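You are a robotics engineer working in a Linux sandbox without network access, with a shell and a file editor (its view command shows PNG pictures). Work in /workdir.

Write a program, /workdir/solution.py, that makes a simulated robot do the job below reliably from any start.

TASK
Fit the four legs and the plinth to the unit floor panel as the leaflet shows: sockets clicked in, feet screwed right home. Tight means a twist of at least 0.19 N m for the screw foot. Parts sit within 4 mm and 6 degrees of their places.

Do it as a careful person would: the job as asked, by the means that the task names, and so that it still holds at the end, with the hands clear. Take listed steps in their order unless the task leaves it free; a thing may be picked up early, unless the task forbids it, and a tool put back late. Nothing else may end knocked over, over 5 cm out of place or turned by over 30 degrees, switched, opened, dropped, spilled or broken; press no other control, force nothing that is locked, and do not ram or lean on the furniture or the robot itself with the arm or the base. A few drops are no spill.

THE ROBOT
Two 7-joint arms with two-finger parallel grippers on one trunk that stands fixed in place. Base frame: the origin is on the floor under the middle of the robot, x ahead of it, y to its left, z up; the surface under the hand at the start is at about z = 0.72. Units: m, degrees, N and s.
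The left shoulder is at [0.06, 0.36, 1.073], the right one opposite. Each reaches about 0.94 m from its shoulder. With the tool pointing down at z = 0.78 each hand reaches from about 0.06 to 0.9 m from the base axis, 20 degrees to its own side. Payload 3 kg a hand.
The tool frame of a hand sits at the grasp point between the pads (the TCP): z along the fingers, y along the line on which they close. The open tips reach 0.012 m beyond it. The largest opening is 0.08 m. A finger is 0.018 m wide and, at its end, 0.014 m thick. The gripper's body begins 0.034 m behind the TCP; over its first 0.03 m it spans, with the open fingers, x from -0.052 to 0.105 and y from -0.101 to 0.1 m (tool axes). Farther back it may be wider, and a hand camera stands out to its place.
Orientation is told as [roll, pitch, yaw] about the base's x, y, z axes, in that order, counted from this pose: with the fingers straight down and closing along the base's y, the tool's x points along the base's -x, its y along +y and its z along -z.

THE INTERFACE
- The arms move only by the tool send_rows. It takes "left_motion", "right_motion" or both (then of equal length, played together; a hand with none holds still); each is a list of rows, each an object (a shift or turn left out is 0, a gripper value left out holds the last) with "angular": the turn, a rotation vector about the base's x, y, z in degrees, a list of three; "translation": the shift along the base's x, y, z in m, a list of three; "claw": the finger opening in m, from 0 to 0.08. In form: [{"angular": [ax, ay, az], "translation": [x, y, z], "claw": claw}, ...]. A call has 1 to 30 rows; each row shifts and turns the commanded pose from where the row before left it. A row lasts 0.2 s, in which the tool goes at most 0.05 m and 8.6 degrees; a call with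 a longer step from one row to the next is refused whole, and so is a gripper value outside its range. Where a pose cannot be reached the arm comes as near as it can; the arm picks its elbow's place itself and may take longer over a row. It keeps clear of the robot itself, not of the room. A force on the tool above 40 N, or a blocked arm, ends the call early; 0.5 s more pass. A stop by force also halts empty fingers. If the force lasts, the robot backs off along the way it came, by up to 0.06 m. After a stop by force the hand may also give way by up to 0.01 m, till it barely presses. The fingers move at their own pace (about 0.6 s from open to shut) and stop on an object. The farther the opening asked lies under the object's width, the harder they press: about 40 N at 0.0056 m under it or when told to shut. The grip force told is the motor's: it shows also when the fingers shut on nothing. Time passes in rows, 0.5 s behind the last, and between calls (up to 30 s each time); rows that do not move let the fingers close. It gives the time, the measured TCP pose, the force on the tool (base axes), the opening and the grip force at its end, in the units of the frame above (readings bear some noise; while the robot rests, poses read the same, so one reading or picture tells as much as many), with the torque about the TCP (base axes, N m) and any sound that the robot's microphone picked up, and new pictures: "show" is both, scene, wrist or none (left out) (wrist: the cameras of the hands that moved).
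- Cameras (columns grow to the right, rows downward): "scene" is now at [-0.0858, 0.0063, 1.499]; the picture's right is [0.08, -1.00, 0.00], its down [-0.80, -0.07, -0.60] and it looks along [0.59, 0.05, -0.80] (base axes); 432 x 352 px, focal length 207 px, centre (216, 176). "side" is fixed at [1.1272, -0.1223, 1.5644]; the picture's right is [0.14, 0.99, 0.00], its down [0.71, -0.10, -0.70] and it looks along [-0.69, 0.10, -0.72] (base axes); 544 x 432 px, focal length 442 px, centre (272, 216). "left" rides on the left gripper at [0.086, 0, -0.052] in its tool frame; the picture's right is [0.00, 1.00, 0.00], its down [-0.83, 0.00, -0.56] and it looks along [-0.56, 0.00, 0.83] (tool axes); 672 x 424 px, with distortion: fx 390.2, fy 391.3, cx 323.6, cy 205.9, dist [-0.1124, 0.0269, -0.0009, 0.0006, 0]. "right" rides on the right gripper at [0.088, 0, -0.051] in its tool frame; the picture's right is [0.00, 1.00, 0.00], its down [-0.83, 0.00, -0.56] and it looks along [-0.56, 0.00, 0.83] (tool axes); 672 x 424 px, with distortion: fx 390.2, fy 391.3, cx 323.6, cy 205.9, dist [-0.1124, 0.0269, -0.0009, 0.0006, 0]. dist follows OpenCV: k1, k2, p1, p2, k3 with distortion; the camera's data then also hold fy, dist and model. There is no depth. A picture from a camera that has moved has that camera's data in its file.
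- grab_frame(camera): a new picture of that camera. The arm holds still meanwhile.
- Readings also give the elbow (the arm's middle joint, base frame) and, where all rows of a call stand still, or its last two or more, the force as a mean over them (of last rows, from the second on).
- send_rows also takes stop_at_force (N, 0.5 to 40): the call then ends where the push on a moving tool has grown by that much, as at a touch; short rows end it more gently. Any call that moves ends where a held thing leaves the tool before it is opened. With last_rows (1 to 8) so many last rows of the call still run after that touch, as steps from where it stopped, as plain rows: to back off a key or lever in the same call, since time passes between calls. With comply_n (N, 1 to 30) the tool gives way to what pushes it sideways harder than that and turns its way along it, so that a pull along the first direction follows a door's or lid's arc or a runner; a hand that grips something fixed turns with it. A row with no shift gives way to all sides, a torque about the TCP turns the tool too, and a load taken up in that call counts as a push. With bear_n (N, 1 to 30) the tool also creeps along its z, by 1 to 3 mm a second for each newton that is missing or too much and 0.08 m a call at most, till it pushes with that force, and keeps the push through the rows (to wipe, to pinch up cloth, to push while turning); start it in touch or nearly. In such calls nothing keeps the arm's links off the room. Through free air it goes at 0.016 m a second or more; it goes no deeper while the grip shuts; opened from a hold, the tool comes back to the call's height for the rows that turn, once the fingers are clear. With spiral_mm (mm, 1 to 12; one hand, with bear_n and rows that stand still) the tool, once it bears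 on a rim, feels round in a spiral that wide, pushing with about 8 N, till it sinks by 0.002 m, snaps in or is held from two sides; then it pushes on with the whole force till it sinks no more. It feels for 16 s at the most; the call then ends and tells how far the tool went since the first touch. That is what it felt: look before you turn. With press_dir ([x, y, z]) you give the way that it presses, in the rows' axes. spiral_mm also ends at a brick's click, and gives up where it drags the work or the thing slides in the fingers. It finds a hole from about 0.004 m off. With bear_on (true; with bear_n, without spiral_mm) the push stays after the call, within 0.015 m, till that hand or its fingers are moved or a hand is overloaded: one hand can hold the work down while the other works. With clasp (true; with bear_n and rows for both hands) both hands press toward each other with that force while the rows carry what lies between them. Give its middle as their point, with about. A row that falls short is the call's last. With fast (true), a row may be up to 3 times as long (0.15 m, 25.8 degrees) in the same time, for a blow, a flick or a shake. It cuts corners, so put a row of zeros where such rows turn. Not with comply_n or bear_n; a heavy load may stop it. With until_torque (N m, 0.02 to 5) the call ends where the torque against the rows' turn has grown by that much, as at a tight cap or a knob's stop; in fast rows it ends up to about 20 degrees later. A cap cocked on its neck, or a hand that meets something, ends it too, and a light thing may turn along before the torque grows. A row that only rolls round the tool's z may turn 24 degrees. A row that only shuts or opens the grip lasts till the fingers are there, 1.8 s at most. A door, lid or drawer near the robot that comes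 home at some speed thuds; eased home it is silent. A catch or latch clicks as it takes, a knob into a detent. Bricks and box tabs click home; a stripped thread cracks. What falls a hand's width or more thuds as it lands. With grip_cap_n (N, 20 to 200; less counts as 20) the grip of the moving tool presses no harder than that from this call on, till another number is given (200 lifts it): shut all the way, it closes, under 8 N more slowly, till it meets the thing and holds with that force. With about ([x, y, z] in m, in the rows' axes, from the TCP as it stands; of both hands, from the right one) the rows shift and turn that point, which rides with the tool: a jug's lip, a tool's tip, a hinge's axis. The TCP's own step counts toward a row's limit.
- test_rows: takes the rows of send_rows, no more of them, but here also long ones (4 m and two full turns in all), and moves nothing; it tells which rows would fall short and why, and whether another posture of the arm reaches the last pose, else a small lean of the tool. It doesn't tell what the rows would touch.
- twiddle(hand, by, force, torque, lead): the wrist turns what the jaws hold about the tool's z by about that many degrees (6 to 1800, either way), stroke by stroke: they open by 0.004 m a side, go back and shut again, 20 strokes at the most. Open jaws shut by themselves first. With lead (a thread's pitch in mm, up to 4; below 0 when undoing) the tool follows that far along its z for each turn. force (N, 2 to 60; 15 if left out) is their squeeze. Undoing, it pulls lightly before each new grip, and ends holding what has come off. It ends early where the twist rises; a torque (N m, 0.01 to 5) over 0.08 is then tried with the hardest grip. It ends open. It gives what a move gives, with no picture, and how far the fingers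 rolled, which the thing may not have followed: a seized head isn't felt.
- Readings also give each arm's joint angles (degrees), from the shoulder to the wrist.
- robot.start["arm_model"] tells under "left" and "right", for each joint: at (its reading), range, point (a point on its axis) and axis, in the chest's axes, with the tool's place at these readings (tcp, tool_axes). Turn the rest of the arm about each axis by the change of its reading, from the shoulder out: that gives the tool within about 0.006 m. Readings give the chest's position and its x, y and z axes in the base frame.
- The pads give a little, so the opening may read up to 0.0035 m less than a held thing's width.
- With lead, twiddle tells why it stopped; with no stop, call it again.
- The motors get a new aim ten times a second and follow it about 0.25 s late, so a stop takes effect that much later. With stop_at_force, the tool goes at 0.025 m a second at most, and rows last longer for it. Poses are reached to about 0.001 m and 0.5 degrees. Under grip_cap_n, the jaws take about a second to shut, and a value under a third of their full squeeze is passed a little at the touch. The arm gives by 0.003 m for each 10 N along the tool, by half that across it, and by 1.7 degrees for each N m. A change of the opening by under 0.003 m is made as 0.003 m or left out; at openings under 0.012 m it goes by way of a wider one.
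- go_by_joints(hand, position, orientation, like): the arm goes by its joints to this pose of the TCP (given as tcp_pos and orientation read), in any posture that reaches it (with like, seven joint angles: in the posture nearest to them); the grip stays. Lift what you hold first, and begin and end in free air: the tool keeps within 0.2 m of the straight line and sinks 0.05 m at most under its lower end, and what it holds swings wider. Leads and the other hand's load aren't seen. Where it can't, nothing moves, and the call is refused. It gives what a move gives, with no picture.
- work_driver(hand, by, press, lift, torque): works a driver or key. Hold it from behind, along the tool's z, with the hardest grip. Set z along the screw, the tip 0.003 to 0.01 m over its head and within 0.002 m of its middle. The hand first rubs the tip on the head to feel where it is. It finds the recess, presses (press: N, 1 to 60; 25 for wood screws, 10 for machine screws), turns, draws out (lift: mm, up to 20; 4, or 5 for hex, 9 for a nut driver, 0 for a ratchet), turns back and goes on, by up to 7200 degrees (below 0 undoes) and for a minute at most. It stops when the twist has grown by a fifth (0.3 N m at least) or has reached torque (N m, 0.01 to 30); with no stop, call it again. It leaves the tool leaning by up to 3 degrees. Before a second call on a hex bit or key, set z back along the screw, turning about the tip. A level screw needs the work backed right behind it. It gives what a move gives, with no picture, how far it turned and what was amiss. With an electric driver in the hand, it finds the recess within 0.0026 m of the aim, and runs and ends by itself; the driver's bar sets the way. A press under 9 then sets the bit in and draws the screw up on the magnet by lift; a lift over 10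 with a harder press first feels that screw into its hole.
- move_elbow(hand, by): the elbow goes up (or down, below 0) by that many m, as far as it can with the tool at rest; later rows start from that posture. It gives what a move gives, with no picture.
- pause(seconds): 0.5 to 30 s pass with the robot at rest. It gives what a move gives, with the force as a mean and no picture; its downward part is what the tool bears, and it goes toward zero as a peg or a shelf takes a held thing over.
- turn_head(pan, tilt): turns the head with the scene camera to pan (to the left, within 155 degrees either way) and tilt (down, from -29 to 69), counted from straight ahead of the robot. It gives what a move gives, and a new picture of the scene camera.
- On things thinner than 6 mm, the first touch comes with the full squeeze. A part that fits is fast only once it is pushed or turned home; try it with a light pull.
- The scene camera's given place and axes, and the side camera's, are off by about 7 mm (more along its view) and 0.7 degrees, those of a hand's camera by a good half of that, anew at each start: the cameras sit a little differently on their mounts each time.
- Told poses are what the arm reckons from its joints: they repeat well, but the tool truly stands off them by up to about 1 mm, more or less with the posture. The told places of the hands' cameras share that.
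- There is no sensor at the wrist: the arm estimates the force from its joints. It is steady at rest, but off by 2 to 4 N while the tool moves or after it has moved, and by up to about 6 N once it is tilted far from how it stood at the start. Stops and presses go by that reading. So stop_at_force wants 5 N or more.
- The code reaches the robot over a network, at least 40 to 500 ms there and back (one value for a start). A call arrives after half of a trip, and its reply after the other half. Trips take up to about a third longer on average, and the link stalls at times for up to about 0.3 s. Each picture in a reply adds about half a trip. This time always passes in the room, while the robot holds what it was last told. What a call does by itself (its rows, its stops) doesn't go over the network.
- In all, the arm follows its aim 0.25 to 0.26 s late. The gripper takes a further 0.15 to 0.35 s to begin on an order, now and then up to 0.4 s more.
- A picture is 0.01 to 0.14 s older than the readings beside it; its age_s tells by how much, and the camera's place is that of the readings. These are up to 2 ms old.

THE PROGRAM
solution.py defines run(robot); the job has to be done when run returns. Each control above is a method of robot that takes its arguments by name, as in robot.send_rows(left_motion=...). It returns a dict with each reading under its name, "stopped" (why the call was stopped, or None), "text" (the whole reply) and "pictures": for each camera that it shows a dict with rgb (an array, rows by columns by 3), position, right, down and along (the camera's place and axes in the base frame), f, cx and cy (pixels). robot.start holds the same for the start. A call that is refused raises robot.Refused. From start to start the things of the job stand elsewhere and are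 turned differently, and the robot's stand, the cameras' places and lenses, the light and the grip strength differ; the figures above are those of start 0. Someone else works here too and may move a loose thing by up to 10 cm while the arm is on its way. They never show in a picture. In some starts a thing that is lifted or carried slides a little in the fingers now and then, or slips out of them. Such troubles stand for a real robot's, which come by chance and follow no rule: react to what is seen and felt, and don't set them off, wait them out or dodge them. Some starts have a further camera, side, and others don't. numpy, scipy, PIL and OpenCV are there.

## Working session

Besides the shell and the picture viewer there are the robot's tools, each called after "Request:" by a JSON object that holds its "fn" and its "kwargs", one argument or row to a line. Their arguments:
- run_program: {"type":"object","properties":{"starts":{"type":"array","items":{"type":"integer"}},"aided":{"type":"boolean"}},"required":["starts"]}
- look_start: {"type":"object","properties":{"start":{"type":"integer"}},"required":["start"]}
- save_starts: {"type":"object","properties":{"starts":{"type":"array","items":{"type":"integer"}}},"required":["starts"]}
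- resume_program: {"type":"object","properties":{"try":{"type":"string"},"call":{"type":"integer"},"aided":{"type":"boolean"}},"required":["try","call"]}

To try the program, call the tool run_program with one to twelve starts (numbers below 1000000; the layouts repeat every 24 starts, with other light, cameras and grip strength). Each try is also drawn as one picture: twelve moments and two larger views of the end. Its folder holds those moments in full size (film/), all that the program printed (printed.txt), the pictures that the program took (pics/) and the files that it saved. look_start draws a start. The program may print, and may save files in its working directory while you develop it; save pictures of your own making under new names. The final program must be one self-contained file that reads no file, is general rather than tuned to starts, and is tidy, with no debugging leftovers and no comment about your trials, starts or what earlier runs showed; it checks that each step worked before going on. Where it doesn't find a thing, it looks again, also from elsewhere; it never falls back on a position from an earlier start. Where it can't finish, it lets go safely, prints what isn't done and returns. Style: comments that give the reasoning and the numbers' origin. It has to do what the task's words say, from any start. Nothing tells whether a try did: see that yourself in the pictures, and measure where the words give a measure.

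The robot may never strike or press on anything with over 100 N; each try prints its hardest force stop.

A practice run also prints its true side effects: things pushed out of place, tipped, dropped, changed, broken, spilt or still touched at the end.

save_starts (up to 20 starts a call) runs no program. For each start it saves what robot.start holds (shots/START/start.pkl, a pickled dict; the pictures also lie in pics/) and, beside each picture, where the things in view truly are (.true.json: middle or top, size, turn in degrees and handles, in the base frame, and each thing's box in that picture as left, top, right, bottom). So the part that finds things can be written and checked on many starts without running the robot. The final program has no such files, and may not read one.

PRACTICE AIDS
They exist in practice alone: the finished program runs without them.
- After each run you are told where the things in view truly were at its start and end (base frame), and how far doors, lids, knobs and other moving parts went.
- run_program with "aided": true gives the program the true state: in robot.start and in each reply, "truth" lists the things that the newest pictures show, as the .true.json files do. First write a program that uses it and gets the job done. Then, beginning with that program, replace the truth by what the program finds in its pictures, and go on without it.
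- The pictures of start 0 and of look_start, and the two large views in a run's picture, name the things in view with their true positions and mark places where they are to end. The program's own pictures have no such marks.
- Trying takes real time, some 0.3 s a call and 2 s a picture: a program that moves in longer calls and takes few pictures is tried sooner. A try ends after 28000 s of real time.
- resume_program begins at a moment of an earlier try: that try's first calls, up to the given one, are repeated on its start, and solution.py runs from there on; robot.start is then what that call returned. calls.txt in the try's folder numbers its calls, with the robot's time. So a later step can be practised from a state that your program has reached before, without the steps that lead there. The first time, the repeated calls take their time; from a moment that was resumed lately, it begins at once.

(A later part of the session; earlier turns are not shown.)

```bash
cd /workdir; cat dev/p3_models.py dev/p4a_seeing.py
```

```text
# ----------------------------------------------------------------- models
# All figures are mm, measured on the parts themselves.  A part's frame has z
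# up as it is fitted, and its origin under its middle.  The bench frame is the
# panel's: origin in the middle of its top, the front (blue) edge toward -y.

def socket_shape():
    solids = [box(-37.7, 37.7, -28, 28, 12, 17, 2)] + collar(19.85, 14.5, 17, 41.3)
    for side in (-1, 1):
        solids.append(cylinder(4.4, 0.5, 12, x=26 * side, sides=12))
        solids.append(plate([(19.85 * side, 17), (26.7 * side, 17), (19.85 * side, 31)], 0, -1.5, 1.5))
    return Shape(solids)


def plinth_shape():
    """The board, with a slotted channel on its +y face for each clip's tab."""
    solids = [box(-148, 148, -8, 8, 0, 138)]
    for x in (-82, 82):
        solids.append(box(x - 17.2, x + 17.2, 8, 11.2, 29, 52))
        for side in (-1, 1):
            solids.append(box(x + 13.8 * side, x + 17.2 * side, 8, 19, 29, 52))
            solids.append(box(x + 5.9 * side, x + 17.2 * side, 16.2, 19, 29, 52))
    return Shape(solids, spacing=4 * MM)


SHAPES = {
    "socket": socket_shape(),
    "tube": Shape([box(-13.8, 13.8, -13.8, 13.8, 0, 45), cylinder(13.5, 45, 112)], [(10.6, 112, 0, 0)]),
    "clip": Shape(collar(18.8, 14.55, 0, 20) + [box(18.8, 34.8, -4, 4, 1.2, 18.8),
                                                box(34.8, 37.7, -12.1, 12.1, 1.7, 18.3)]),
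    "foot": Shape([turned([(7.6, 0), (9.6, 2), (9.6, 28.2)]), cylinder(16.5, 28.2, 40),
                   turned([(27.8, 40), (27.8, 49), (26.8, 50)], sides=32)]),
    "plinth": plinth_shape(),
    # The leaflet leans on a stand; the origin is the middle of its lower edge.
    "leaflet": Shape([plate([(0, 0), (193, 0), (145, 265), (140, 265)], 1, -210, 210)], spacing=8 * MM),
}
# Turns of a part about its own frame after which it looks and fits the same.
SYMMETRIES = {
    "socket": [turn(Z, a) for a in (0, 180)],
    "tube": [turn(Z, a) for a in range(0, 360, 90)],
    "clip": [np.eye(4), shift(z=20 * MM) @ turn(X, 180)],
    "foot": [turn(Z, a) for a in range(0, 360, 30)],
    "plinth": [np.eye(4)],
}
COUNTS = {"socket": 4, "tube": 4, "clip": 2, "foot": 4, "plinth": 1}

# The legs, far ones first so that the arms never reach over finished work; the front pair leads.
LEGS = [shift(x * MM, y * MM) for y in (-155, 185) for x in (82, -82)]
HOLES = np.vstack([carry(leg, [(-26 * MM, 0, 0), (26 * MM, 0, 0)]) for leg in LEGS])
# Where the parts belong.  A socket's flange lies on the panel, a tube stands on the flange,
# a clip lies on the socket's collar, a foot's hub on the tube, and the plinth on the panel.
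PLACES = {
    "socket": [leg @ shift(z=-12 * MM) for leg in LEGS],
    "tube": [leg @ shift(z=5 * MM) for leg in LEGS],
    "clip": [leg @ shift(z=30 * MM) @ turn(Z, -90) for leg in LEGS[:2]],
    "foot": [leg @ shift(z=89 * MM) for leg in LEGS],
    "plinth": [shift(y=-205.2 * MM)],
}
# The slots of the racks beside the panel: the first places to look.
SLOTS = {
    "socket": [shift(x * MM, y * MM, -16 * MM) for x in (-95, 15) for y in (295, 390)],
    "tube": [shift(x * MM, -285 * MM, -18 * MM) for x in (-90, -15, 60, 135)],
    "clip": [],
    "foot": [shift(x * MM, -362 * MM, -16 * MM) for x in (-115, -33, 49, 131)],
    "plinth": [shift(15 * MM, -444.5 * MM, -18 * MM)],
}
PANEL_TOP = 0.753   # the table's 0.72 m, the jig's board and the panel; the calibration refines it
TABLE = -33 * MM    # the table top in the bench frame


def jig_shape():
    """The table, the board with its three racks, the panel, and the stops of panel and plinth."""
    solids = [box(-215, 900, -800, 512, -70, -33), box(-165, 175, -470, 450, -33, -18),
              box(-132, 132, -230, 230, -18, 0), box(-140, 60, 260, 425, -18, -4),
              box(-113, 158, -308, -262, -18, -6), box(-137, 155, -382, -342, -18, 12)]
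    for sx, sy in itertools.product((-1, 1), repeat=2):
        solids += [box(132 * sx, 145 * sx, 186 * sy, 227 * sy, -18, -9),
                   box(100 * sx, 132 * sx, 230 * sy, 243 * sy, -18, -9),
                   box(15 + 110 * sx, 15 + 133 * sx, -444 + 9 * sy, -444 + 23 * sy, -18, 2)]
    return Shape(solids, spacing=0.1)


JIG = jig_shape()
PANEL = Shape([box(-132, 132, -230, 230, -18, 0)], [(5, 0, x, y) for x, y, _ in HOLES / MM], spacing=8 * MM)
# Until they are seen: wherever the leaflet may stand, and the tallest parts at either end of the board.
UNSEEN = Shape([plate([(190, -33), (450, -33), (450, 235), (330, 235)], 1, -330, 330),
                box(-190, 190, -480, -245, -33, 122), box(-190, 190, 245, 510, -33, 35)], spacing=0.1)


@functools.cache
def finger_shape(opening):
    """Both fingers in the tool frame, this many mm apart: the pad, and the shank that bends outward."""
    solids = []
    for side in (-1, 1):
        for outline in ([(0, -8), (14, -8), (14, 12), (0, 12)], [(5, -8), (14, -8), (26, -25), (12, -25)],
                        [(8, -25), (27, -25), (27, -35), (8, -35)]):
            solids.append(plate([(side * (opening / 2 + y), z) for y, z in outline], 0, -9, 9))
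    return Shape(solids, spacing=5 * MM)


def fingers(pose, opening):
    return Body(finger_shape(round(opening / MM)), pose)


# The rest of the hand in the tool frame: body, counterweight, camera, its stalk, and the last link
# with its bulge.
HAND = Shape([box(-19, 19, -102, 102, -107, -34), box(-52, -19, -17, 17, -78, -40),
              plate([(98, -45), (76, -59), (88, -79), (110, -63)], 1, -14, 14),
              plate([(19, -96), (84, -64), (88, -74), (19, -106)], 1, -7, 7),
              cylinder(48, -280, -100, sides=12), box(-36, 36, -92, 92, -175, -108)], spacing=8 * MM)
FOREARM_RADIUS = 0.06


class Part(Body):
    def __init__(self, kind, pose):
        super().__init__(SHAPES[kind], pose)
        self.kind = kind
        self.place = None       # once it is fitted: where, in the bench frame
        self.doubted = False    # whether a close look has failed to make it out


class Scene:
    """What the program knows of the bench."""

    def __init__(self):
        self.bench = None
        self.fixtures = []
        self.parts = []
        self.arms = []
        self.last_seen = {}     # for each kind, the pose from which a part last went missing

    def forget(self, part):
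        self.parts.remove(part)
        self.last_seen[part.kind] = part.pose

    def bodies(self, but=()):
        return [body for body in self.fixtures + self.parts if body not in but]

    def loose(self, kind=None):
        return [part for part in self.parts if part.place is None and kind in (None, part.kind)]

    def fitted(self, place):
        return next((part for part in self.parts if part.place is place), None)

    def missing(self, kind):
        return COUNTS[kind] - sum(part.kind == kind for part in self.parts)


# ---------------------------------------------------------- finding parts

# What each material looks like, as (none, full, full, none) bounds on three measures: brightness against
# the picture's light surfaces, warmth (log of red over blue) and greenness.  Wood is about (0.7, 0.3, 0.05),
# the table (0.6, 0.05, 0.15), the floor (0.45, 0.05, 0) and the panel (1, 0, 0).
ANY = (-9, -8, 8, 9)
BLACK = ((-9, -8, 0.22, 0.52), (-9, -8, 0.5, 0.8), (-9, -8, 0.07, 0.14))
LOOKS = {
    "socket": BLACK,
    "tube": BLACK,
    "clip": (ANY, (0.55, 1.0, 8, 9), (-0.6, -0.35, 8, 9)),
    "foot": ((0.12, 0.35, 0.8, 1.0), (-0.5, -0.3, 0.0, 0.25), (-0.15, -0.08, 0.04, 0.11)),
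    "plinth": ((0.1, 0.25, 8, 9), (-0.5, -0.3, 0.15, 0.3), (-0.15, -0.08, 0.04, 0.11)),
    "leaflet": ((0.3, 0.6, 8, 9), (-0.5, -0.3, 0.15, 0.3), (-0.15, -0.08, 0.05, 0.12)),
}


def likeness(view, kind):
    """How much each pixel looks like the kind of thing, from 0 to 1; NaN behind the hand's own fingers."""
    if kind not in view.likenesses:
        behind = view.draw(view.fingers)
        shanks = view.colours[(cv2.erode(behind, np.ones((13, 13))) > 0) & (view.colours.max(2) < 250)]
        shanks = shanks[shanks.sum(1) >= np.median(shanks.sum(1))]
        # The fingers are neutral grey, so they show the camera's colour cast.
        colours = cv2.GaussianBlur(view.colours, (0, 0), 1) / np.median(unit(shanks), 0)
        colours /= np.percentile(colours[..., 1], 90)
        red, green, blue = np.log(colours + 0.06).transpose(2, 0, 1)
        measures = colours.mean(2), red - blue, green - (red + blue) / 2
        like = np.prod([np.interp(measure, bounds, (0, 1, 1, 0)) for measure, bounds in zip(measures, LOOKS[kind])], 0)
        like[cv2.dilate(behind, np.ones((7, 7))) > 0] = np.nan
        like[[0, -1]] = like[:, [0, -1]] = np.nan
        view.likenesses[kind] = like.astype(np.float32)
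    return view.likenesses[kind]


def contrast(part, poses, views, reach):
    """For each pose, how much more like the part the pictures are just inside its outline than just outside."""
    points, outward = part.shape.outlines
    total = np.zeros(len(poses))
    for view in views:
        eyes = np.einsum("nij,ni->nj", poses[:, :3, :3], view.eye - poses[:, :3, 3]) - part.shape.centre
        nearest = np.argmax(eyes @ DIRECTIONS.T, 1)
        # The step inward stays within the thinnest walls, which are 4 mm.
        probes = np.hstack([points[nearest] - min(reach, 3 * MM) * outward[nearest],
                            points[nearest] + reach * outward[nearest]])
        pixels = view.project(probes @ poses[:, :3, :3].transpose(0, 2, 1) + poses[:, None, :3, 3])
        inside, outside = np.hsplit(sample(likeness(view, part.kind), pixels), 2)
        total += np.nan_to_num(inside - outside).mean(1)
    return total / len(views)


def climb(part, poses, views, freedom, frame, keep):
    """Improves the most promising poses by ever smaller random steps; returns them, best first."""
    random = np.random.default_rng(0)
    axes = np.kron(np.eye(2), frame[:3, :3])
    for scale in np.geomspace(1, 0.12, 9):
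        reach = max(1.5 * MM, scale * max(freedom[:3]))
        steps = (random.normal(size=(len(poses), 14, 6)) * scale * in_radians(freedom)) @ axes.T
        steps[:, 0] = 0
        tried = twist(np.repeat(poses, 14, 0), steps.reshape(-1, 6), part.shape.centre)
        scores = contrast(part, tried, views, reach).reshape(-1, 14)
        order = np.argsort(-scores.max(1))[:max(keep, int(len(poses) * 0.65))]
        poses = tried.reshape(-1, 14, 4, 4)[order, scores[order].argmax(1)]
    return poses[:keep]


def in_radians(freedom):
    return np.r_[freedom[:3], np.radians(freedom[3:])]


def visible_edges(body, view, blockers):
    """The numbers of the body's edge points that the picture shows."""
    shape, eye = body.shape, carry(inverse(body.pose), view.eye)
    facing = shape.facing(eye)
    shown = np.flatnonzero((facing == 1) | (facing == 2) & shape.sharp)
    shown = shown[view.shows(view.project(carry(body.pose, shape.points[shown])), 8)]
    shown = shown[~shape.hides(shape.points[shown] + 0.3 * MM * unit(eye - shape.points[shown]), eye)]
    for blocker in [view.fingers, *blockers]:
        shown = shown[~blocker.hides(carry(body.pose, shape.points[shown]), view.eye)]
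    return shown


def edge_offsets(view, pixels, normals, reach):
    """How many pixels along each normal the picture's nearest clear edge lies, and how clear it is (0 to 1)."""
    steps = np.arange(-reach - 1, reach + 1.01, 0.5)
    line = pixels[:, None] + steps[:, None] * normals[:, None]
    along = normals[:, None, ::-1] * (1.5, -1.5)
    profile = sum(sample(view.colours, line + side * along) for side in (-1, 0, 1)) / 3
    slope = np.linalg.norm(profile[:, 2:] - profile[:, :-2], axis=2)
    rows, steps = np.arange(len(pixels)), steps[1:-1]
    peaks = (slope[:, 1:-1] >= slope[:, :-2]) & (slope[:, 1:-1] >= slope[:, 2:])
    # Black on black shows faintly, so an edge is judged against the brightness round it.
    clearness = np.tanh(slope[:, 1:-1] / (8 + 0.1 * profile[:, 2:-2].mean(2))) ** 2 * peaks
    best = np.argmax(clearness * np.exp(-(steps[1:-1] / reach) ** 2), 1)
    before, top, after = (slope[rows, best + k] for k in range(3))
    between = 0.25 * (before - after) / np.minimum(before - 2 * top + after, -1e-6)
    return steps[best + 1] + np.clip(between, -0.25, 0.25), clearness[rows, best]


def refine(body, views, blockers, freedom, frame=np.eye(4), reaches=(4, 3, 2, 2)):
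    """Draws the body's edges onto those in the pictures.  Returns the share of its edges that are borne out.

    freedom is how far it may be expected to move: three shifts and three turns along the frame's axes.
    """
    axes = np.kron(np.eye(2), frame[:3, :3]) * in_radians(freedom)
    shown = [(view, visible_edges(body, view, blockers)) for view in views]
    shown = [(view, numbers) for view, numbers in shown if len(numbers)]
    if sum(len(numbers) for _, numbers in shown) < 12:
        return 0.0
    moved = np.zeros(6)
    for reach in reaches:
        rows = []
        for view, numbers in shown:
            points = carry(body.pose, body.shape.points[numbers])
            pixels = view.project(points)
            rates = np.stack([view.project(points + 0.1 * MM * axis) - pixels for axis in np.eye(3)], 1) / (0.1 * MM)
            tangents = np.einsum("ni,nij->nj", body.shape.tangents[numbers] @ body.pose[:3, :3].T, rates)
            normals = unit(tangents)[:, ::-1] * (-1, 1)
            pull = np.einsum("nij,nj->ni", rates, normals)
            rows.append(np.c_[np.c_[pull, np.cross(points - body.centre, pull)] @ axes,
                              np.transpose(edge_offsets(view, pixels, normals, reach))])
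        slopes, offsets, clearness = np.split(np.vstack(rows), (6, 7), 1)
        step = np.zeros(6)
        for _ in range(5):
            # Neighbouring edge points err alike, so each counts as a third of a measurement to one pixel.
            weighted = slopes * clearness / 3 / (1 + ((offsets - slopes @ step[:, None]) / (reach / 3)) ** 2)
            step = np.linalg.solve(weighted.T @ slopes + np.eye(6), weighted.T @ offsets[:, 0] - moved)
        moved += step
        body.pose = twist(body.pose, axes @ step, body.shape.centre)
    return float(np.mean(clearness * np.exp(-((offsets - slopes @ step[:, None]) / 1.2) ** 2)))


def filling(part, views, blockers):
    """How much the pictures look like the part where they should show it."""
    values = []
    for view in views:
        points = carry(part.pose, part.shape.filling)
        for blocker in blockers:
            points = points[~blocker.hides(points, view.eye)]
        if len(points):
            values.extend(sample(likeness(view, part.kind), view.project(points)[None])[0])
    return float(np.nanmean(values)) if np.isfinite(values).sum() > 10 else np.nan


def showing(views, point):
    """The pictures that have the point in plain view."""
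    return [view for view in views
            if view.shows(view.project(point), 25) and not view.fingers.hides(point[None], view.eye)[0]]


def in_sight(part, views, blockers):
    """The pictures in which over a third of the part ought to show."""
    points = carry(part.pose, part.shape.filling)
    return [view for view in showing(views, part.centre)
            if np.any([blocker.hides(points, view.eye) for blocker in blockers], 0).mean() < 2 / 3]


LOOSE = (5 * MM, 5 * MM, 5 * MM, 12, 12, 12)
SNUG = (2 * MM, 2 * MM, 2 * MM, 3, 3, 3)
CONVINCING = 0.33   # a right fit bears out over half of its edges and is filled; a chance one comes to about 0.2


def quality(part, views, blockers, freedom=SNUG, frame=np.eye(4), **options):
    """Refines the part's pose, and rates the fit from 0 to 1."""
    return refine(part, views, blockers, freedom, frame, **options) * np.nan_to_num(filling(part, views, blockers))


def best_fit(part, poses, views, blockers, freedom=LOOSE, frame=np.eye(4), keep=3):
    """Moves the part to the best fit near any of the poses, and returns the fit's quality."""
    fits = []
    for pose in climb(part, np.array(poses), views, freedom, frame, keep):
        part.pose = pose
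        fits.append((quality(part, views, blockers, freedom, frame), part.pose))
    rating, part.pose = max(fits, key=lambda fit: fit[0])
    return rating


def search(kind, middle, views, blockers):
    """The best fit of a part that lies any way up about the point, as (quality, part)."""
    part = Part(kind, np.eye(4))
    poses = np.tile(np.eye(4), (2500, 1, 1))
    poses[:, :3, :3] = Rotation.random(len(poses), 0).as_matrix()
    poses[:, :3, 3] = middle - poses[:, :3, :3] @ part.shape.filling.mean(0)
    promising = np.argsort(-contrast(part, poses, views, 6 * MM))[:60]
    if best_fit(part, poses[promising], views, blockers, keep=6) < CONVINCING / 2:
        return 0.0, part
    return polish(part, views, blockers), part


def polish(part, views, blockers):
    """Gets a fit out of a false minimum, such as a tube slid along itself, by starting again all round it."""
    offers = [part.pose @ shift(z=step * MM) for step in (0, -16, -8, 8, 16)]
    offers += [part.pose @ turn(Z, degrees) for degrees in (45, 90, 180, 270)]
    offers += [twist(part.pose, np.r_[0, 0, 0, sign * axis], part.shape.centre)
               for sign in (-0.2, 0.2) for axis in part.pose[:3, :3].T]
    fits = []
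    for part.pose in offers:
        fits.append((quality(part, views, blockers, LOOSE), part.pose))
    part.pose = max(fits, key=lambda fit: fit[0])[1]
    return quality(part, views, blockers)


def unexplained(kind, views, scene):
    """Middles of the lumps of space that look like the kind in all pictures and are no known thing; largest first."""
    cell = 6 * MM
    grid = np.stack(np.mgrid[-0.21:0.42:cell, -0.62:0.51:cell, TABLE + 4 * MM:0.11:cell], -1)
    points = carry(scene.bench, grid.reshape(-1, 3)).astype(np.float32)
    seen, total = np.zeros((2, len(points)))
    for view in views:
        like = likeness(view, kind).copy()
        for part in scene.parts:
            like[cv2.dilate(view.draw(part), np.ones((5, 5))) > 0] = np.nan
        values = sample(like, view.project(points).reshape(len(grid), -1, 2)).ravel()
        seen += np.isfinite(values)
        total += np.nan_to_num(values)
    solid = np.flatnonzero((seen >= 2) & (total > 0.7 * seen))
    for body in scene.bodies():
        solid = solid[body.shape.distance(carry(inverse(body.pose), points[solid])) > 2 * MM]
    # Space that few pictures vouch for may be a chance line-up of different things.
    points, weights = points[solid], (total[solid] - 1) ** 2
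    while len(points) >= 15:
        tree = cKDTree(points)
        some = points[::max(1, len(points) // 2000)]
        middle = some[np.argmax([weights[near].sum() for near in tree.query_ball_point(some, 15 * MM)])]
        for _ in range(4):
            near = tree.query_ball_point(middle, SHAPES[kind].radius)
            middle = np.average(points[near], 0, weights[near])
        yield middle
        points, weights = np.delete(points, near, 0), np.delete(weights, near)


def take_stock(scene, views):
    """Brings the scene's loose parts up to date with new pictures."""
    def accept(rating, part):
        if rating > CONVINCING and all(part.clearance(other) > -4 * MM for other in scene.parts):
            scene.parts.append(part)

    for part in scene.loose():
        witnesses = in_sight(part, views, scene.bodies([part]))
        if len(witnesses) >= 2:
            scene.forget(part)
            accept((polish if part.doubted else quality)(part, witnesses, scene.bodies()), part)
    for kind in ("plinth", "tube", "socket", "foot"):
        for part in (Part(kind, scene.bench @ slot) for slot in SLOTS[kind]):
            if scene.missing(kind) and len(showing(views, part.centre)) >= 2:
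                accept(quality(part, showing(views, part.centre), scene.bodies()), part)
    if scene.missing("plinth"):
        accept(*find_upright(scene, "plinth", views, scene.last_seen.get("plinth", scene.bench @ SLOTS["plinth"][0])))
    for kind in ("clip", "socket", "tube", "foot"):
        for middle in itertools.islice(unexplained(kind, views, scene), 8 if scene.missing(kind) else 0):
            if len(showing(views, middle)) >= 2:
                accept(*search(kind, middle, showing(views, middle), scene.bodies()))
            if not scene.missing(kind):
                break


def find_upright(scene, kind, views, middle):
    """The best fit, as (quality, thing), of a big thing that stands within 0.1 m and 25 degrees of a pose."""
    thing = Part(kind, middle)
    steps = np.random.default_rng(0).uniform(-1, 1, (1500, 6)) * in_radians((0.1, 0.1, 0, 0, 0, 25))
    poses = twist(np.tile(middle, (len(steps), 1, 1)), steps, thing.shape.centre)
    promising = np.argsort(-contrast(thing, poses, views, 15 * MM))[:20]
    return best_fit(thing, poses[promising], views, scene.bodies(), (15 * MM, 15 * MM, 5 * MM, 0, 0, 4)), thing
```

```bash
cd /workdir; cat dev/p5_kin.py; cat dev/tail_dev.py; cat tmp/t12.py; cat dev/mc.py; cat dev/lib.py; cat tmp/sum.py
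```

```text
# ------------------------------------------------------------- kinematics

def spin(axis, radians, vectors):
    """The vectors turned about one axis, each by its own angle."""
    along = (vectors @ axis)[..., None] * axis
    return (along + np.cos(radians)[..., None] * (vectors - along)
            + np.sin(radians)[..., None] * np.cross(axis, vectors))


def swing(axis, start, end):
    """The angle about the axis that takes start to end."""
    return np.arctan2(np.cross(start, end) @ axis, np.sum(start * end, -1) - (start @ axis) * (end @ axis))


def two_swings(outer, inner, start, end):
    """Both pairs of angles that take start to end, about inner and then about outer.

    The two axes meet at a right angle.  The pairs lie along a new first axis; NaN where there is none.
    """
    a, b = end @ outer, start @ inner
    rest = np.sum(start * start, -1) - a * a - b * b
    across = np.multiply.outer([1, -1], np.sqrt(np.where(rest > -1e-9, np.abs(rest), np.nan)))
    between = a[..., None] * outer + b[..., None] * inner + across[..., None] * np.cross(outer, inner)
    return swing(outer, between, end), swing(inner, start, between)


class Kinematics:
    """One arm, from the robot's own model of its joints.

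    Joints 1 to 3 meet at the shoulder and joints 5 and 6 at the wrist, so for a
    chosen joint 7 the six others follow in closed form.
    """

    def __init__(self, start, hand):
        model = start["arm_model"][hand]
        chest = shift(*start["chest position"])
        chest[:3, :3] = np.transpose(start["chest axes"])
        self.zero = np.array(model["at"], float)
        self.low, self.high = np.transpose(model["range"])
        self.points = carry(chest, model["point"])
        self.axes = unit(np.array(model["axis"]) @ chest[:3, :3].T)
        self.tool = shift(*model["tcp"])
        self.tool[:3, :3] = Rotation.from_matrix(np.transpose(model["tool_axes"])).as_matrix()
        self.tool = chest @ self.tool
        self.shoulder, self.elbow, self.wrist = self.points[[1, 3, 5]]
        # The forearm passes the wrist on one side of joint 6; a mirrored arm has its axes reversed.
        bulge = 0.07 * self.axes[5] * np.sign(self.axes[4] @ (self.wrist - self.elbow))
        line = np.linspace(self.elbow, self.wrist, 7)
        self.balls = np.vstack([line, line[4:] + np.outer((0.7, 0.9, 1), bulge)])

    def link(self, joints, count=7):
        """How the link behind the first count joints has moved from the model's posture."""
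        moved = np.eye(4)
        for point, axis, change in list(zip(self.points, self.axes, joints - self.zero))[:count]:
            step = turn(axis, change)
            moved = moved @ at(point - step[:3, :3] @ point, step)
        return moved

    def tool_pose(self, joints):
        return self.link(joints) @ self.tool

    def forearm(self, joints):
        """The middles of balls that enclose the forearm, from the elbow to the wrist."""
        return carry(self.link(joints, 5), self.balls)

    def postures(self, pose, margin=4.0):
        """Joint angles, one row each, that reach the pose with margin degrees left at every joint."""
        w = self.axes
        last = np.radians(np.arange(self.low[6], self.high[6], 3.0) - self.zero[6])
        motion = pose @ inverse(self.tool)
        # The shoulder as the wrist sees it, which joints 1 to 3 do not change.
        seen = spin(w[6], last, carry(inverse(motion), self.shoulder) - self.points[6]) + self.points[6] - self.wrist
        upper, lower = self.shoulder - self.elbow, self.wrist - self.elbow
        a, b = np.linalg.norm(upper), np.linalg.norm(lower)
        cosine = (a * a + b * b - np.sum(seen * seen, 1)) / (2 * a * b)
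        last, seen, cosine = (v[np.abs(cosine) < 1] for v in (last, seen, cosine))
        opening = swing(w[3], upper, lower)
        bend = np.sign(opening) * np.arccos(cosine) - opening
        fifth, sixth = two_swings(w[4], w[5], seen, spin(w[3], -bend, upper) - lower)

        def by_shoulder(vector):
            for axis, radians in ((w[3], bend), (w[4], fifth), (w[5], sixth), (w[6], last)):
                vector = spin(axis, -radians, vector)
            return vector @ motion[:3, :3].T

        first, second = two_swings(w[0], w[1], w[2], by_shoulder(w[2]))
        third = swing(w[2], w[1], spin(w[1], -second, spin(w[0], -first, by_shoulder(w[1]))))
        changes = np.stack(np.broadcast_arrays(first, second, third, bend, fifth, sixth, last), -1)
        joints = (np.degrees(changes).reshape(-1, 7) + self.zero - self.low) % 360 + self.low
        return joints[np.all((joints > self.low + margin) & (joints < self.high - margin), 1)]




# ======== development tail
import pickle,time,os,sys,traceback,json
np.set_printoptions(precision=1,suppress=True,linewidth=200)
CFG=json.load(open('/workdir/dev/cfg.json'))
class Spy:
    def __init__(s,robot,start,n=0):
        s.r=robot; s.Refused=robot.Refused; s.start=start; s.n=n; s.truth=[]; s.t=0; s.f=open('log.txt','w',buffering=1); s.t0=time.time(); s.pic=None
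    def log(s,*a): print('%4d %4.0fs'%(s.n,s.t),*a,file=s.f)
    def __getattr__(s,k):
        def call(**kw):
            s.n+=1
            if time.time()-s.t0>CFG.get('limit',1e9): raise TimeoutError('dev limit')
            try: r=getattr(s.r,k)(**kw)
            except s.Refused as e: s.log('REFUSED',k,str(e)[:300]); raise
            s.t=r.get('t',s.t)
            if k=='grab_frame': s.truth=r.get('truth') or []; s.pic=r['pictures'][kw['camera']]
            h=[l for l in r['text'].split('\n') if 'heard' in l]
            st=(r.get('stopped') or '').split('): ')[-1]
            if 'spiral_mm' in kw: s.log('    . spiral',[l[-40:] for l in r['text'].split('\n') if 'first touch' in l],st[:60],h or '')
            elif 'until_torque' in kw: s.log('    . stroke',len(kw.get('left_motion') or kw['right_motion']),st[:30],[(r[x+'_torque'][2],r[x+'_ft_force'][2]) for x in HANDS if x+'_motion' in kw],h or '')
            elif st and 'by as much as was asked' not in st or h: s.log('    .',k,st[:110],h or '')
            if k=='test_rows' and 'every row' not in r['text']: s.log('    . test',r['text'][:200])
            return r
        return call
def err(part):
    c=[t for t in SPY.truth if part.kind in t['name'].split() and not(part.kind=='plinth' and 'clip' in t['name'])]
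    if not c: return ''
    t=min(c,key=lambda t:np.linalg.norm(np.array(t['centre'])-part.centre))
    return 'err%s tilt %.0f/%s'%((part.centre-t['centre'])*1000,angle(part.pose[:3,2],Z),t['tilt'])
def wrap(cls,name,after=None,before=None):
    f=getattr(cls,name)
    def g(*a,**k):
        if before: before(*a,**k)
        r=f(*a,**k)
        if after: after(r,*a,**k)
        return r
    setattr(cls,name,g)
def dump_view(tag,view,bodies,arm=None):
    if CFG.get('views'):
        pickle.dump(dict(pic=SPY.pic,pose=view.pose,told=view.told,fingers=view.fingers.pose,opening=max(view.fingers.shape.solids[3].corners[:,1].min()*2,0),
            bodies=[(b.kind,b.pose) for b in bodies],others=[(b.kind,b.pose) for b in JOB.scene.parts],bench=JOB.scene.bench,truth=SPY.truth),open('v%04d_%s.pkl'%(SPY.n,tag),'wb'))
_quality=quality; _depth=[0]
def quality(part,views,blockers,*a,**k):
    before=part.pose; r=_quality(part,views,blockers,*a,**k)
    if k.get('reaches')==CLOSE_UP:
        who=sys._getframe(1).f_code.co_name
        SPY.log('  ',who,part.kind,'q%.2f'%r,'moved',(part.centre-carry(before,part.shape.centre))*1000,turn_between(before,part.pose),err(part)); dump_view(who,views[0],[part,Part(part.kind,before)])
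    return r
def state(job):
    sc=job.scene
    return dict(n=SPY.n,start={k:v for k,v in SPY.start.items()},bench=sc.bench,leaflet=sc.fixtures[1].pose,
        parts=[(p.kind,p.pose,None if p.place is None else [i for i,q in enumerate(PLACES[p.kind]) if q is p.place][0]) for p in sc.parts],arms=[(a.mount,a.bench) for a in sc.arms])
def before_fit(job,kind,place):
    i=[i for i,q in enumerate(PLACES[kind]) if q is place][0]
    SPY.log('== FIT',kind,i,'real %.0f'%(time.time()-SPY.t0)); pickle.dump(state(job),open('state_%s%d.pkl'%(kind,i),'wb'))
    if CFG.get('stop')==kind: raise Setback('dev stop')
wrap(Job,'fit',before=before_fit)
def after_choose(r,job,kind,place):
    p=r; d=p and p.fitting
    SPY.log('  plan',*(['none'] if not p else [p.arm.hand,'direct' if d else 'VIA','from',carry(inverse(job.scene.bench),p.part.centre)*1000,'tilt %.0f'%angle(p.source[:3,2],Z),
        'tool %.0f/%.0f'%tuple(angle((q@p.grip.pose)[:3,2],-Z) for q in(p.source,p.target)),'c%.1f'%p.cost,'w%.0f'%(p.grip.width*1000)]))
wrap(Job,'choose',after_choose)
wrap(Fitter,'sight',lambda r,f,arm,place:SPY.log('   sight',(r-arm.bench@place)[:3,3]*1000,'hold',arm.hold[:3,3]*1000))
_measure=Fitter.measure
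def measure(f,arm,view):
    before=arm.load.pose; r=_measure(f,arm,view); p=arm.load
    SPY.log('   measure',p.kind,r,'q%.2f'%refine(Part(p.kind,p.pose),[view],[],IN_HAND,arm.pose),'moved',(p.centre-carry(before,p.shape.centre))@arm.pose[:3,:3]*1000,turn_between(before,p.pose)@arm.pose[:3,:3],err(p)); dump_view('measure',view,[p,Part(p.kind,before)])
    return r
Fitter.measure=measure
wrap(Fitter,'take',lambda r,f,plan:SPY.log('   taken w%.1f'%(plan.arm.opening*1000)))
def after_feel(r,arm,pose,speed=GENTLE,force=10):
    if speed<0.01: SPY.log('   lowered',r,(arm.pose-pose)[:3,3]*1000,turn_between(pose,arm.pose))
wrap(Arm,'feel',after_feel)
wrap(Arm,'home_in',lambda r,arm,pose,way,st:SPY.log('   homed',r,((arm.pose-pose)[:3,3]+st[-1]*MM*way)*1000,turn_between(pose,arm.pose)))
wrap(Fitter,'let_in',lambda r,f,arm,target,pecks:SPY.log('   let_in',arm.load.kind,r,len(pecks),(arm.load.pose-target)[:3,3]*1000,turn_between(target,arm.load.pose)))
_wind=Fitter.wind_up
def wind_up(arm):
    n=SPY.n; r=_wind(arm); SPY.log('   wind_up',SPY.n-n-1,r); return r
Fitter.wind_up=staticmethod(wind_up)
wrap(Arm,'claw',lambda r,arm,o,**k:abs(o-.067)<1e-6 and SPY.log('      open torque',arm.torque[2]))
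wrap(Fitter,'stroke_choices',lambda r,f,foot:SPY.log('   strokes',[(c[0],c[1].hand,round(angle(c[2].pose[:3,2],-Z))) for c in r]))
for _n in('survey','look_round','get_bearings'):
    wrap(Lookout,_n,lambda r,l,*a,_n=_n:SPY.log('  ',_n,'missing',{k:l.scene.missing(k) for k in COUNTS if l.scene.missing(k)}))
_print=print
def print(*a,**k):
    if 'file' not in k: SPY.log('!!',*a)
    if 'file' in k or not CFG.get('quiet'): _print(*a,**k)
_run=run
def run(robot):
    global SPY,JOB
    st=None
    if 'arm_model' not in robot.start or CFG.get('resume'): st=pickle.load(open('/workdir/'+CFG['resume'],'rb'))
    SPY=Spy(robot,st['start'] if st else robot.start,st['n'] if st else 0)
    def remember(r,job,_): 
        global JOB; JOB=job
    wrap(Job,'__init__',remember)
    if st:
        def restore(l):
            sc=l.scene; sc.bench=st['bench']; sc.fixtures=[Body(JIG,sc.bench),Part('leaflet',st['leaflet'])]
            for k,pose,i in st['parts']:
                p=Part(k,pose); p.place=None if i is None else PLACES[k][i]; sc.parts.append(p)
            for a,(m,b) in zip(sc.arms,st['arms']): a.mount,a.bench=m,b; a.note(robot.start)
        Lookout.get_bearings=restore
    try: _run(SPY)
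    except Exception: SPY.log(traceback.format_exc()); _print(traceback.format_exc()[-120:])
    _print('fitted',sum(p.place is not None for p in JOB.scene.parts),'calls',SPY.n,'t',round(SPY.t),'real',round(time.time()-SPY.t0),'cpu',round(time.process_time()))
__name__='x'
exec(open('/workdir/dev/mc.py').read())
for yaw in (168,-12,10):
    job=load_state('/workdir/runs/018_start9/state_tube1.pkl'); sc=job.scene; t=sc.loose('tube')[0]
    t.pose=turn(Z,yaw)@t.pose; t.pose=shift(*((.937,-.102,.734)-t.centre))@t.pose; log=[]; t0=time.time()
    print(yaw,simulate(job,'tube',PLACES['tube'][1],log),log,time.time()-t0)
exec(open('/workdir/dev/lib.py').read())
def states():
    o={}
    for f in sorted(glob.glob('/workdir/runs/0*/state_socket0.pkl')):
        if int(f.split('/')[3][:3])>=15: o[int(f.split('start')[1].split('/')[0])%24]=f
    return o
def order(): return [(k,p) for k,ps in PLACES.items() for p in (ps[2:]+ps[:2] if k in('tube','foot') else ps)]
def settle(kind,target):
    t=angle(target[:3,2],Z); a,b=min(RESTS[kind],key=lambda r:abs(r[0]-t))
    if a==b: return target
    ax=unit(np.cross(Z,target[:3,2])); c=carry(target,SHAPES[kind].centre); low=carry(target,SHAPES[kind].corners)[:,2].min()
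    p=turn(ax,b-a)@target; p=shift(*(c-carry(p,SHAPES[kind].centre)))@p; return shift(z=low-carry(p,SHAPES[kind].corners)[:,2].min())@p
def simulate(job,kind,place,log):
    sc=job.scene
    for n in range(6):
        p=job.choose(kind,place)
        if not p: return 'noplan'
        arm=p.arm
        for o in sc.arms:
            if o is not arm:
                q=o.posture(o.rest)
                if np.abs(o.joints-q).max()>5 and o.route(q) is None: log.append('NOPARK')
                o.joints,o.pose=q,o.rest
        arm.opening=p.take.opening
        if arm.route(p.take.behind) is None: log.append('NOWAY1')
        arm.joints=p.take.above; arm.load=p.part; arm.hold=inverse(p.grip.pose); arm.opening=p.grip.width
        if arm.route(p.put.above) is None: log.append('NOWAY2')
        arm.load=None; arm.joints=p.put.behind; arm.pose=arm.kinematics.tool_pose(arm.joints); arm.opening=p.put.opening
        if p.fitting: p.part.place=place; p.part.pose=sc.bench@place; return None
        log.append('v'+p.part.kind[0]); p.part.pose=settle(p.part.kind,p.target)
    return 'loop'
def skip_to(job,kind,keep):
    """fit everything before, and all others of this kind, by magic; returns the place left for keep"""
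    sc=job.scene
    for k,place in order():
        rest=[p for p in sc.loose(k) if p is not keep]
        if k==kind and not rest: return place
        rest[0].place=place; rest[0].pose=sc.bench@place
def support(sc,xy):
    for z in np.arange(14,-34,-1)*MM:
        if JIG.distance(carry(inverse(sc.bench),np.r_[xy,sc.bench[2,3]+z]))<0: return z
    return -1
def in_rack(sc,p): return any(np.linalg.norm((sc.bench@s-p.pose)[:3,3])<.01 for s in SLOTS[p.kind])
def moved_case(seed,S):
    r=np.random.default_rng(seed); s=list(S)[seed%len(S)]; job=load_state(S[s]); sc=job.scene
    c=[p for p in sc.parts if not in_rack(sc,p)]; p=c[r.integers(len(c))]; place=skip_to(job,p.kind,p); p0=p.pose; c0=p.centre
    for _ in range(200):
        a=r.uniform(0,7); d=r.uniform(.04,.1)
        p.pose=twist(p0,np.r_[d*np.cos(a),d*np.sin(a),0,0,0,r.uniform(-.5,.5)],p.shape.centre)
        low=carry(p.pose,p.shape.corners)[:,2].min()-sc.bench[2,3]
        if abs(support(sc,p.centre[:2])-low)<.004 and all(p.clearance(b)>(-.002 if b.shape is JIG else .01) for b in sc.bodies([p])): return s,job,p,place
def dropped_case(seed,S):
    r=np.random.default_rng(seed); s=list(S)[seed%len(S)]; job=load_state(S[s]); sc=job.scene
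    c=[p for p in sc.parts if p.kind!='plinth']; p=c[r.integers(len(c))]; place=skip_to(job,p.kind,p); c0=p.centre; c1=(sc.bench@place)[:3,3]
    for _ in range(300):
        xy=(c0+(c1-c0)*r.uniform(0,1)**2)[:2]+r.normal(0,.05,2); z=support(sc,xy)
        tl=RESTS[p.kind][r.integers(len(RESTS[p.kind]))][1]
        if p.kind=='tube': tl=90
        p.pose=shift(*xy,sc.bench[2,3]+z+.001)@turn(Z,r.uniform(0,360))@lying(p.kind,tl)
        if z>-.5 and all(p.clearance(b)>(-.002 if b.shape is JIG else .001) for b in sc.bodies([p])): return s,job,p,place
if __name__=='__main__':
    S=states(); mode=sys.argv[1]; bad=n=0
    if mode=='full':
        for s in list(S)[int(sys.argv[2])::2]:
            job=load_state(S[s]); log=[]; t=time.time()
            for k,place in order():
                e=simulate(job,k,place,log)
                if e: log.append(k+' '+e); break
            print(s,*log,'%.0fs'%(time.time()-t),flush=True)
    else:
        for seed in (range(*map(int,sys.argv[2].split(':'))) if ':' in sys.argv[2] else map(int,sys.argv[2].split(','))):
            case=(moved_case if mode=='move' else dropped_case)(seed,S)
            if not case: continue
            s,job,p,place=case; log=[]; t=time.time(); d='%d/L%d %s t%d at %s r%.2f'%(seed,s,p.kind,tilt(p),(carry(inverse(job.scene.bench),p.centre)*1000).round().astype(int),min(np.linalg.norm((p.centre-a.kinematics.shoulder)[:2]) for a in job.scene.arms))
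            e=simulate(job,p.kind,place,log); n+=1; bad+=bool(e)
            if e or any('NO' in x for x in log) or ',' in sys.argv[2]: print(d,e,*log,'%.0fs'%(time.time()-t),flush=True)
        print(mode,'failed',bad,'of',n)
import sys,pickle,glob,time,os
sys.path.insert(0,'/workdir/tmp')
for _f in sorted(glob.glob('/workdir/dev/p[0-9]*.py')): exec(compile(open(_f).read(),_f,'exec'))
import truth as TR
np.set_printoptions(precision=2,suppress=True,linewidth=170)
def data(s,keep=None):
    f=sorted(glob.glob(f'/workdir/runs/01[234]_start{s}/data.pkl'))[-1]; d=pickle.load(open(f,'rb')); d['views']={}
    for h in HANDS:
        m,b,cam=d[h]; vs=[]
        for i,pic in d['sur_'+h]:
            if keep and i not in keep: continue
            v=View(pic,m); v.fingers=fingers(v.told@inverse(cam),0.08); v.i=i; vs.append(v)
        d['views'][h]=vs
    d['bench']=d['left'][1]
    return d
def mont(ims,cols,name,sc=1.0):
    ims=[cv2.resize(np.ascontiguousarray(i if i.ndim==3 else np.dstack([i]*3)),None,fx=sc,fy=sc,interpolation=cv2.INTER_AREA if sc<1 else cv2.INTER_CUBIC) for i in ims]
    while len(ims)%cols: ims.append(ims[0]*0)
    cv2.imwrite(name,np.vstack([np.hstack(ims[i:i+cols]) for i in range(0,len(ims),cols)])[...,::-1])
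HAVE=(0,2,3,4,5,7,8,9,11,12,13,16)

def draw_edges(v,bodies,blockers=(),sc=1.0):
    im=cv2.resize(((v.rgb/255.)**0.7*255).astype(np.uint8),None,fx=sc,fy=sc,interpolation=cv2.INTER_CUBIC)
    for b in bodies:
        for p in v.project(carry(b.pose,b.shape.points[visible_edges(b,v,[o for o in blockers if o is not b])])):
            cv2.circle(im,tuple(np.round(((p+.5)*sc-.5)*16).astype(int)),12,(255,0,255),-1,cv2.LINE_AA,4)
    return im
def tilt(p): return round(float(angle(p.pose[:3,2],Z)))
def match(p,T):
    c=[t for t in T if p.kind in t['name'].split() and not(p.kind=='plinth' and 'clip' in t['name'])]
    t=min(c,key=lambda t:np.linalg.norm(np.array(t['centre'])-p.centre)); return (p.centre-t['centre'])*1000,t['tilt']
def scene_of(s):
    b,L,ps=pickle.load(open(f'/workdir/tmp/scene{s}.pkl','rb')); sc=Scene(); sc.bench=b; sc.fixtures=[Body(JIG,b),Part('leaflet',L)]; sc.parts=[Part(*p) for p in ps]; return sc
def crops(p,views,blockers,half=70,sc=2):
    out=[]
    for v in views:
        im=draw_edges(v,[p],blockers,sc); c=v.project(p.centre)*sc
        out.append(cv2.getRectSubPix(im,(2*half*sc,2*half*sc),(float(c[0]),float(c[1]))))
    return out
class FakeRobot:
    class Refused(Exception): pass
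    def __init__(s,n): s.start=pickle.load(open(f'/workdir/shots/{n}/start.pkl','rb'))
def fake_arms(sc,n):
    r=FakeRobot(n); sc.arms=[Arm(r,h,sc) for h in HANDS]
    for a in sc.arms: a.pose=a.rest; a.joints=a.posture(a.rest)
def ttilt(p): return round(float(angle(p[:3,2],-Z)))
def load_view(f):
    d=pickle.load(open(f,'rb')); v=View(d['pic']); v.pose=d['pose']; v.fingers=fingers(d['fingers'],d['opening']); v.d=d; v.tool=d['fingers']
    v.parts=[Part(*b) for b in d['bodies']]; v.others=[Part(*b) for b in d['others']]; return v
def load_state(f):
    st=pickle.load(open(f,'rb')); sc=Scene(); sc.bench=st['bench']; sc.fixtures=[Body(JIG,sc.bench),Part('leaflet',st['leaflet'])]
    for k,pose,i in st['parts']:
        p=Part(k,pose); p.place=None if i is None else PLACES[k][i]; sc.parts.append(p)
    class R:
        start=st['start']
        class Refused(Exception): pass
    job=Job(R); sc.arms=job.scene.arms; job.scene=job.lookout.scene=job.fitter.scene=sc
    for a,(m,b) in zip(sc.arms,st['arms']): a.mount,a.bench,a.scene=m,b,sc; a.pose=a.rest; a.joints=a.posture(a.rest)
    return job
import sys,re,glob
for d in sorted(sum((glob.glob(a) for a in sys.argv[1:]),[])):
    L=open(d+'/log.txt').read().split('\n'); o=[]; cur=None; notes=[]
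    for l in L:
        m=re.search(r'== FIT (\w+) (\d)',l)
        if m: cur=[m[1][0]+m[2],0,0,'']; o.append(cur)
        elif cur:
            if ' lowered' in l: cur[1]+=1
            if '. spiral' in l: cur[2]+=1
            if 'VIA' in l: cur[3]+='v'
            if 'survey' in l: cur[3]+='S'
        if '!!' in l or 'REFUSED' in l or 'Error' in l or 'thud' in l or 'above 40' in l or 'crack' in l or ('get_bearings' in l and '{}' not in l): notes.append('    '+(cur[0] if cur else '')+' '+re.sub(r'\s+',' ',l.replace('Trying again: ',''))[:130])
    print(d[5:],' '.join(c[0]+(':%d'%c[1] if c[1]!=1 else '')+('@'*c[2])+c[3] for c in o)); 
    if notes: print('\n'.join(notes[:14]))
```

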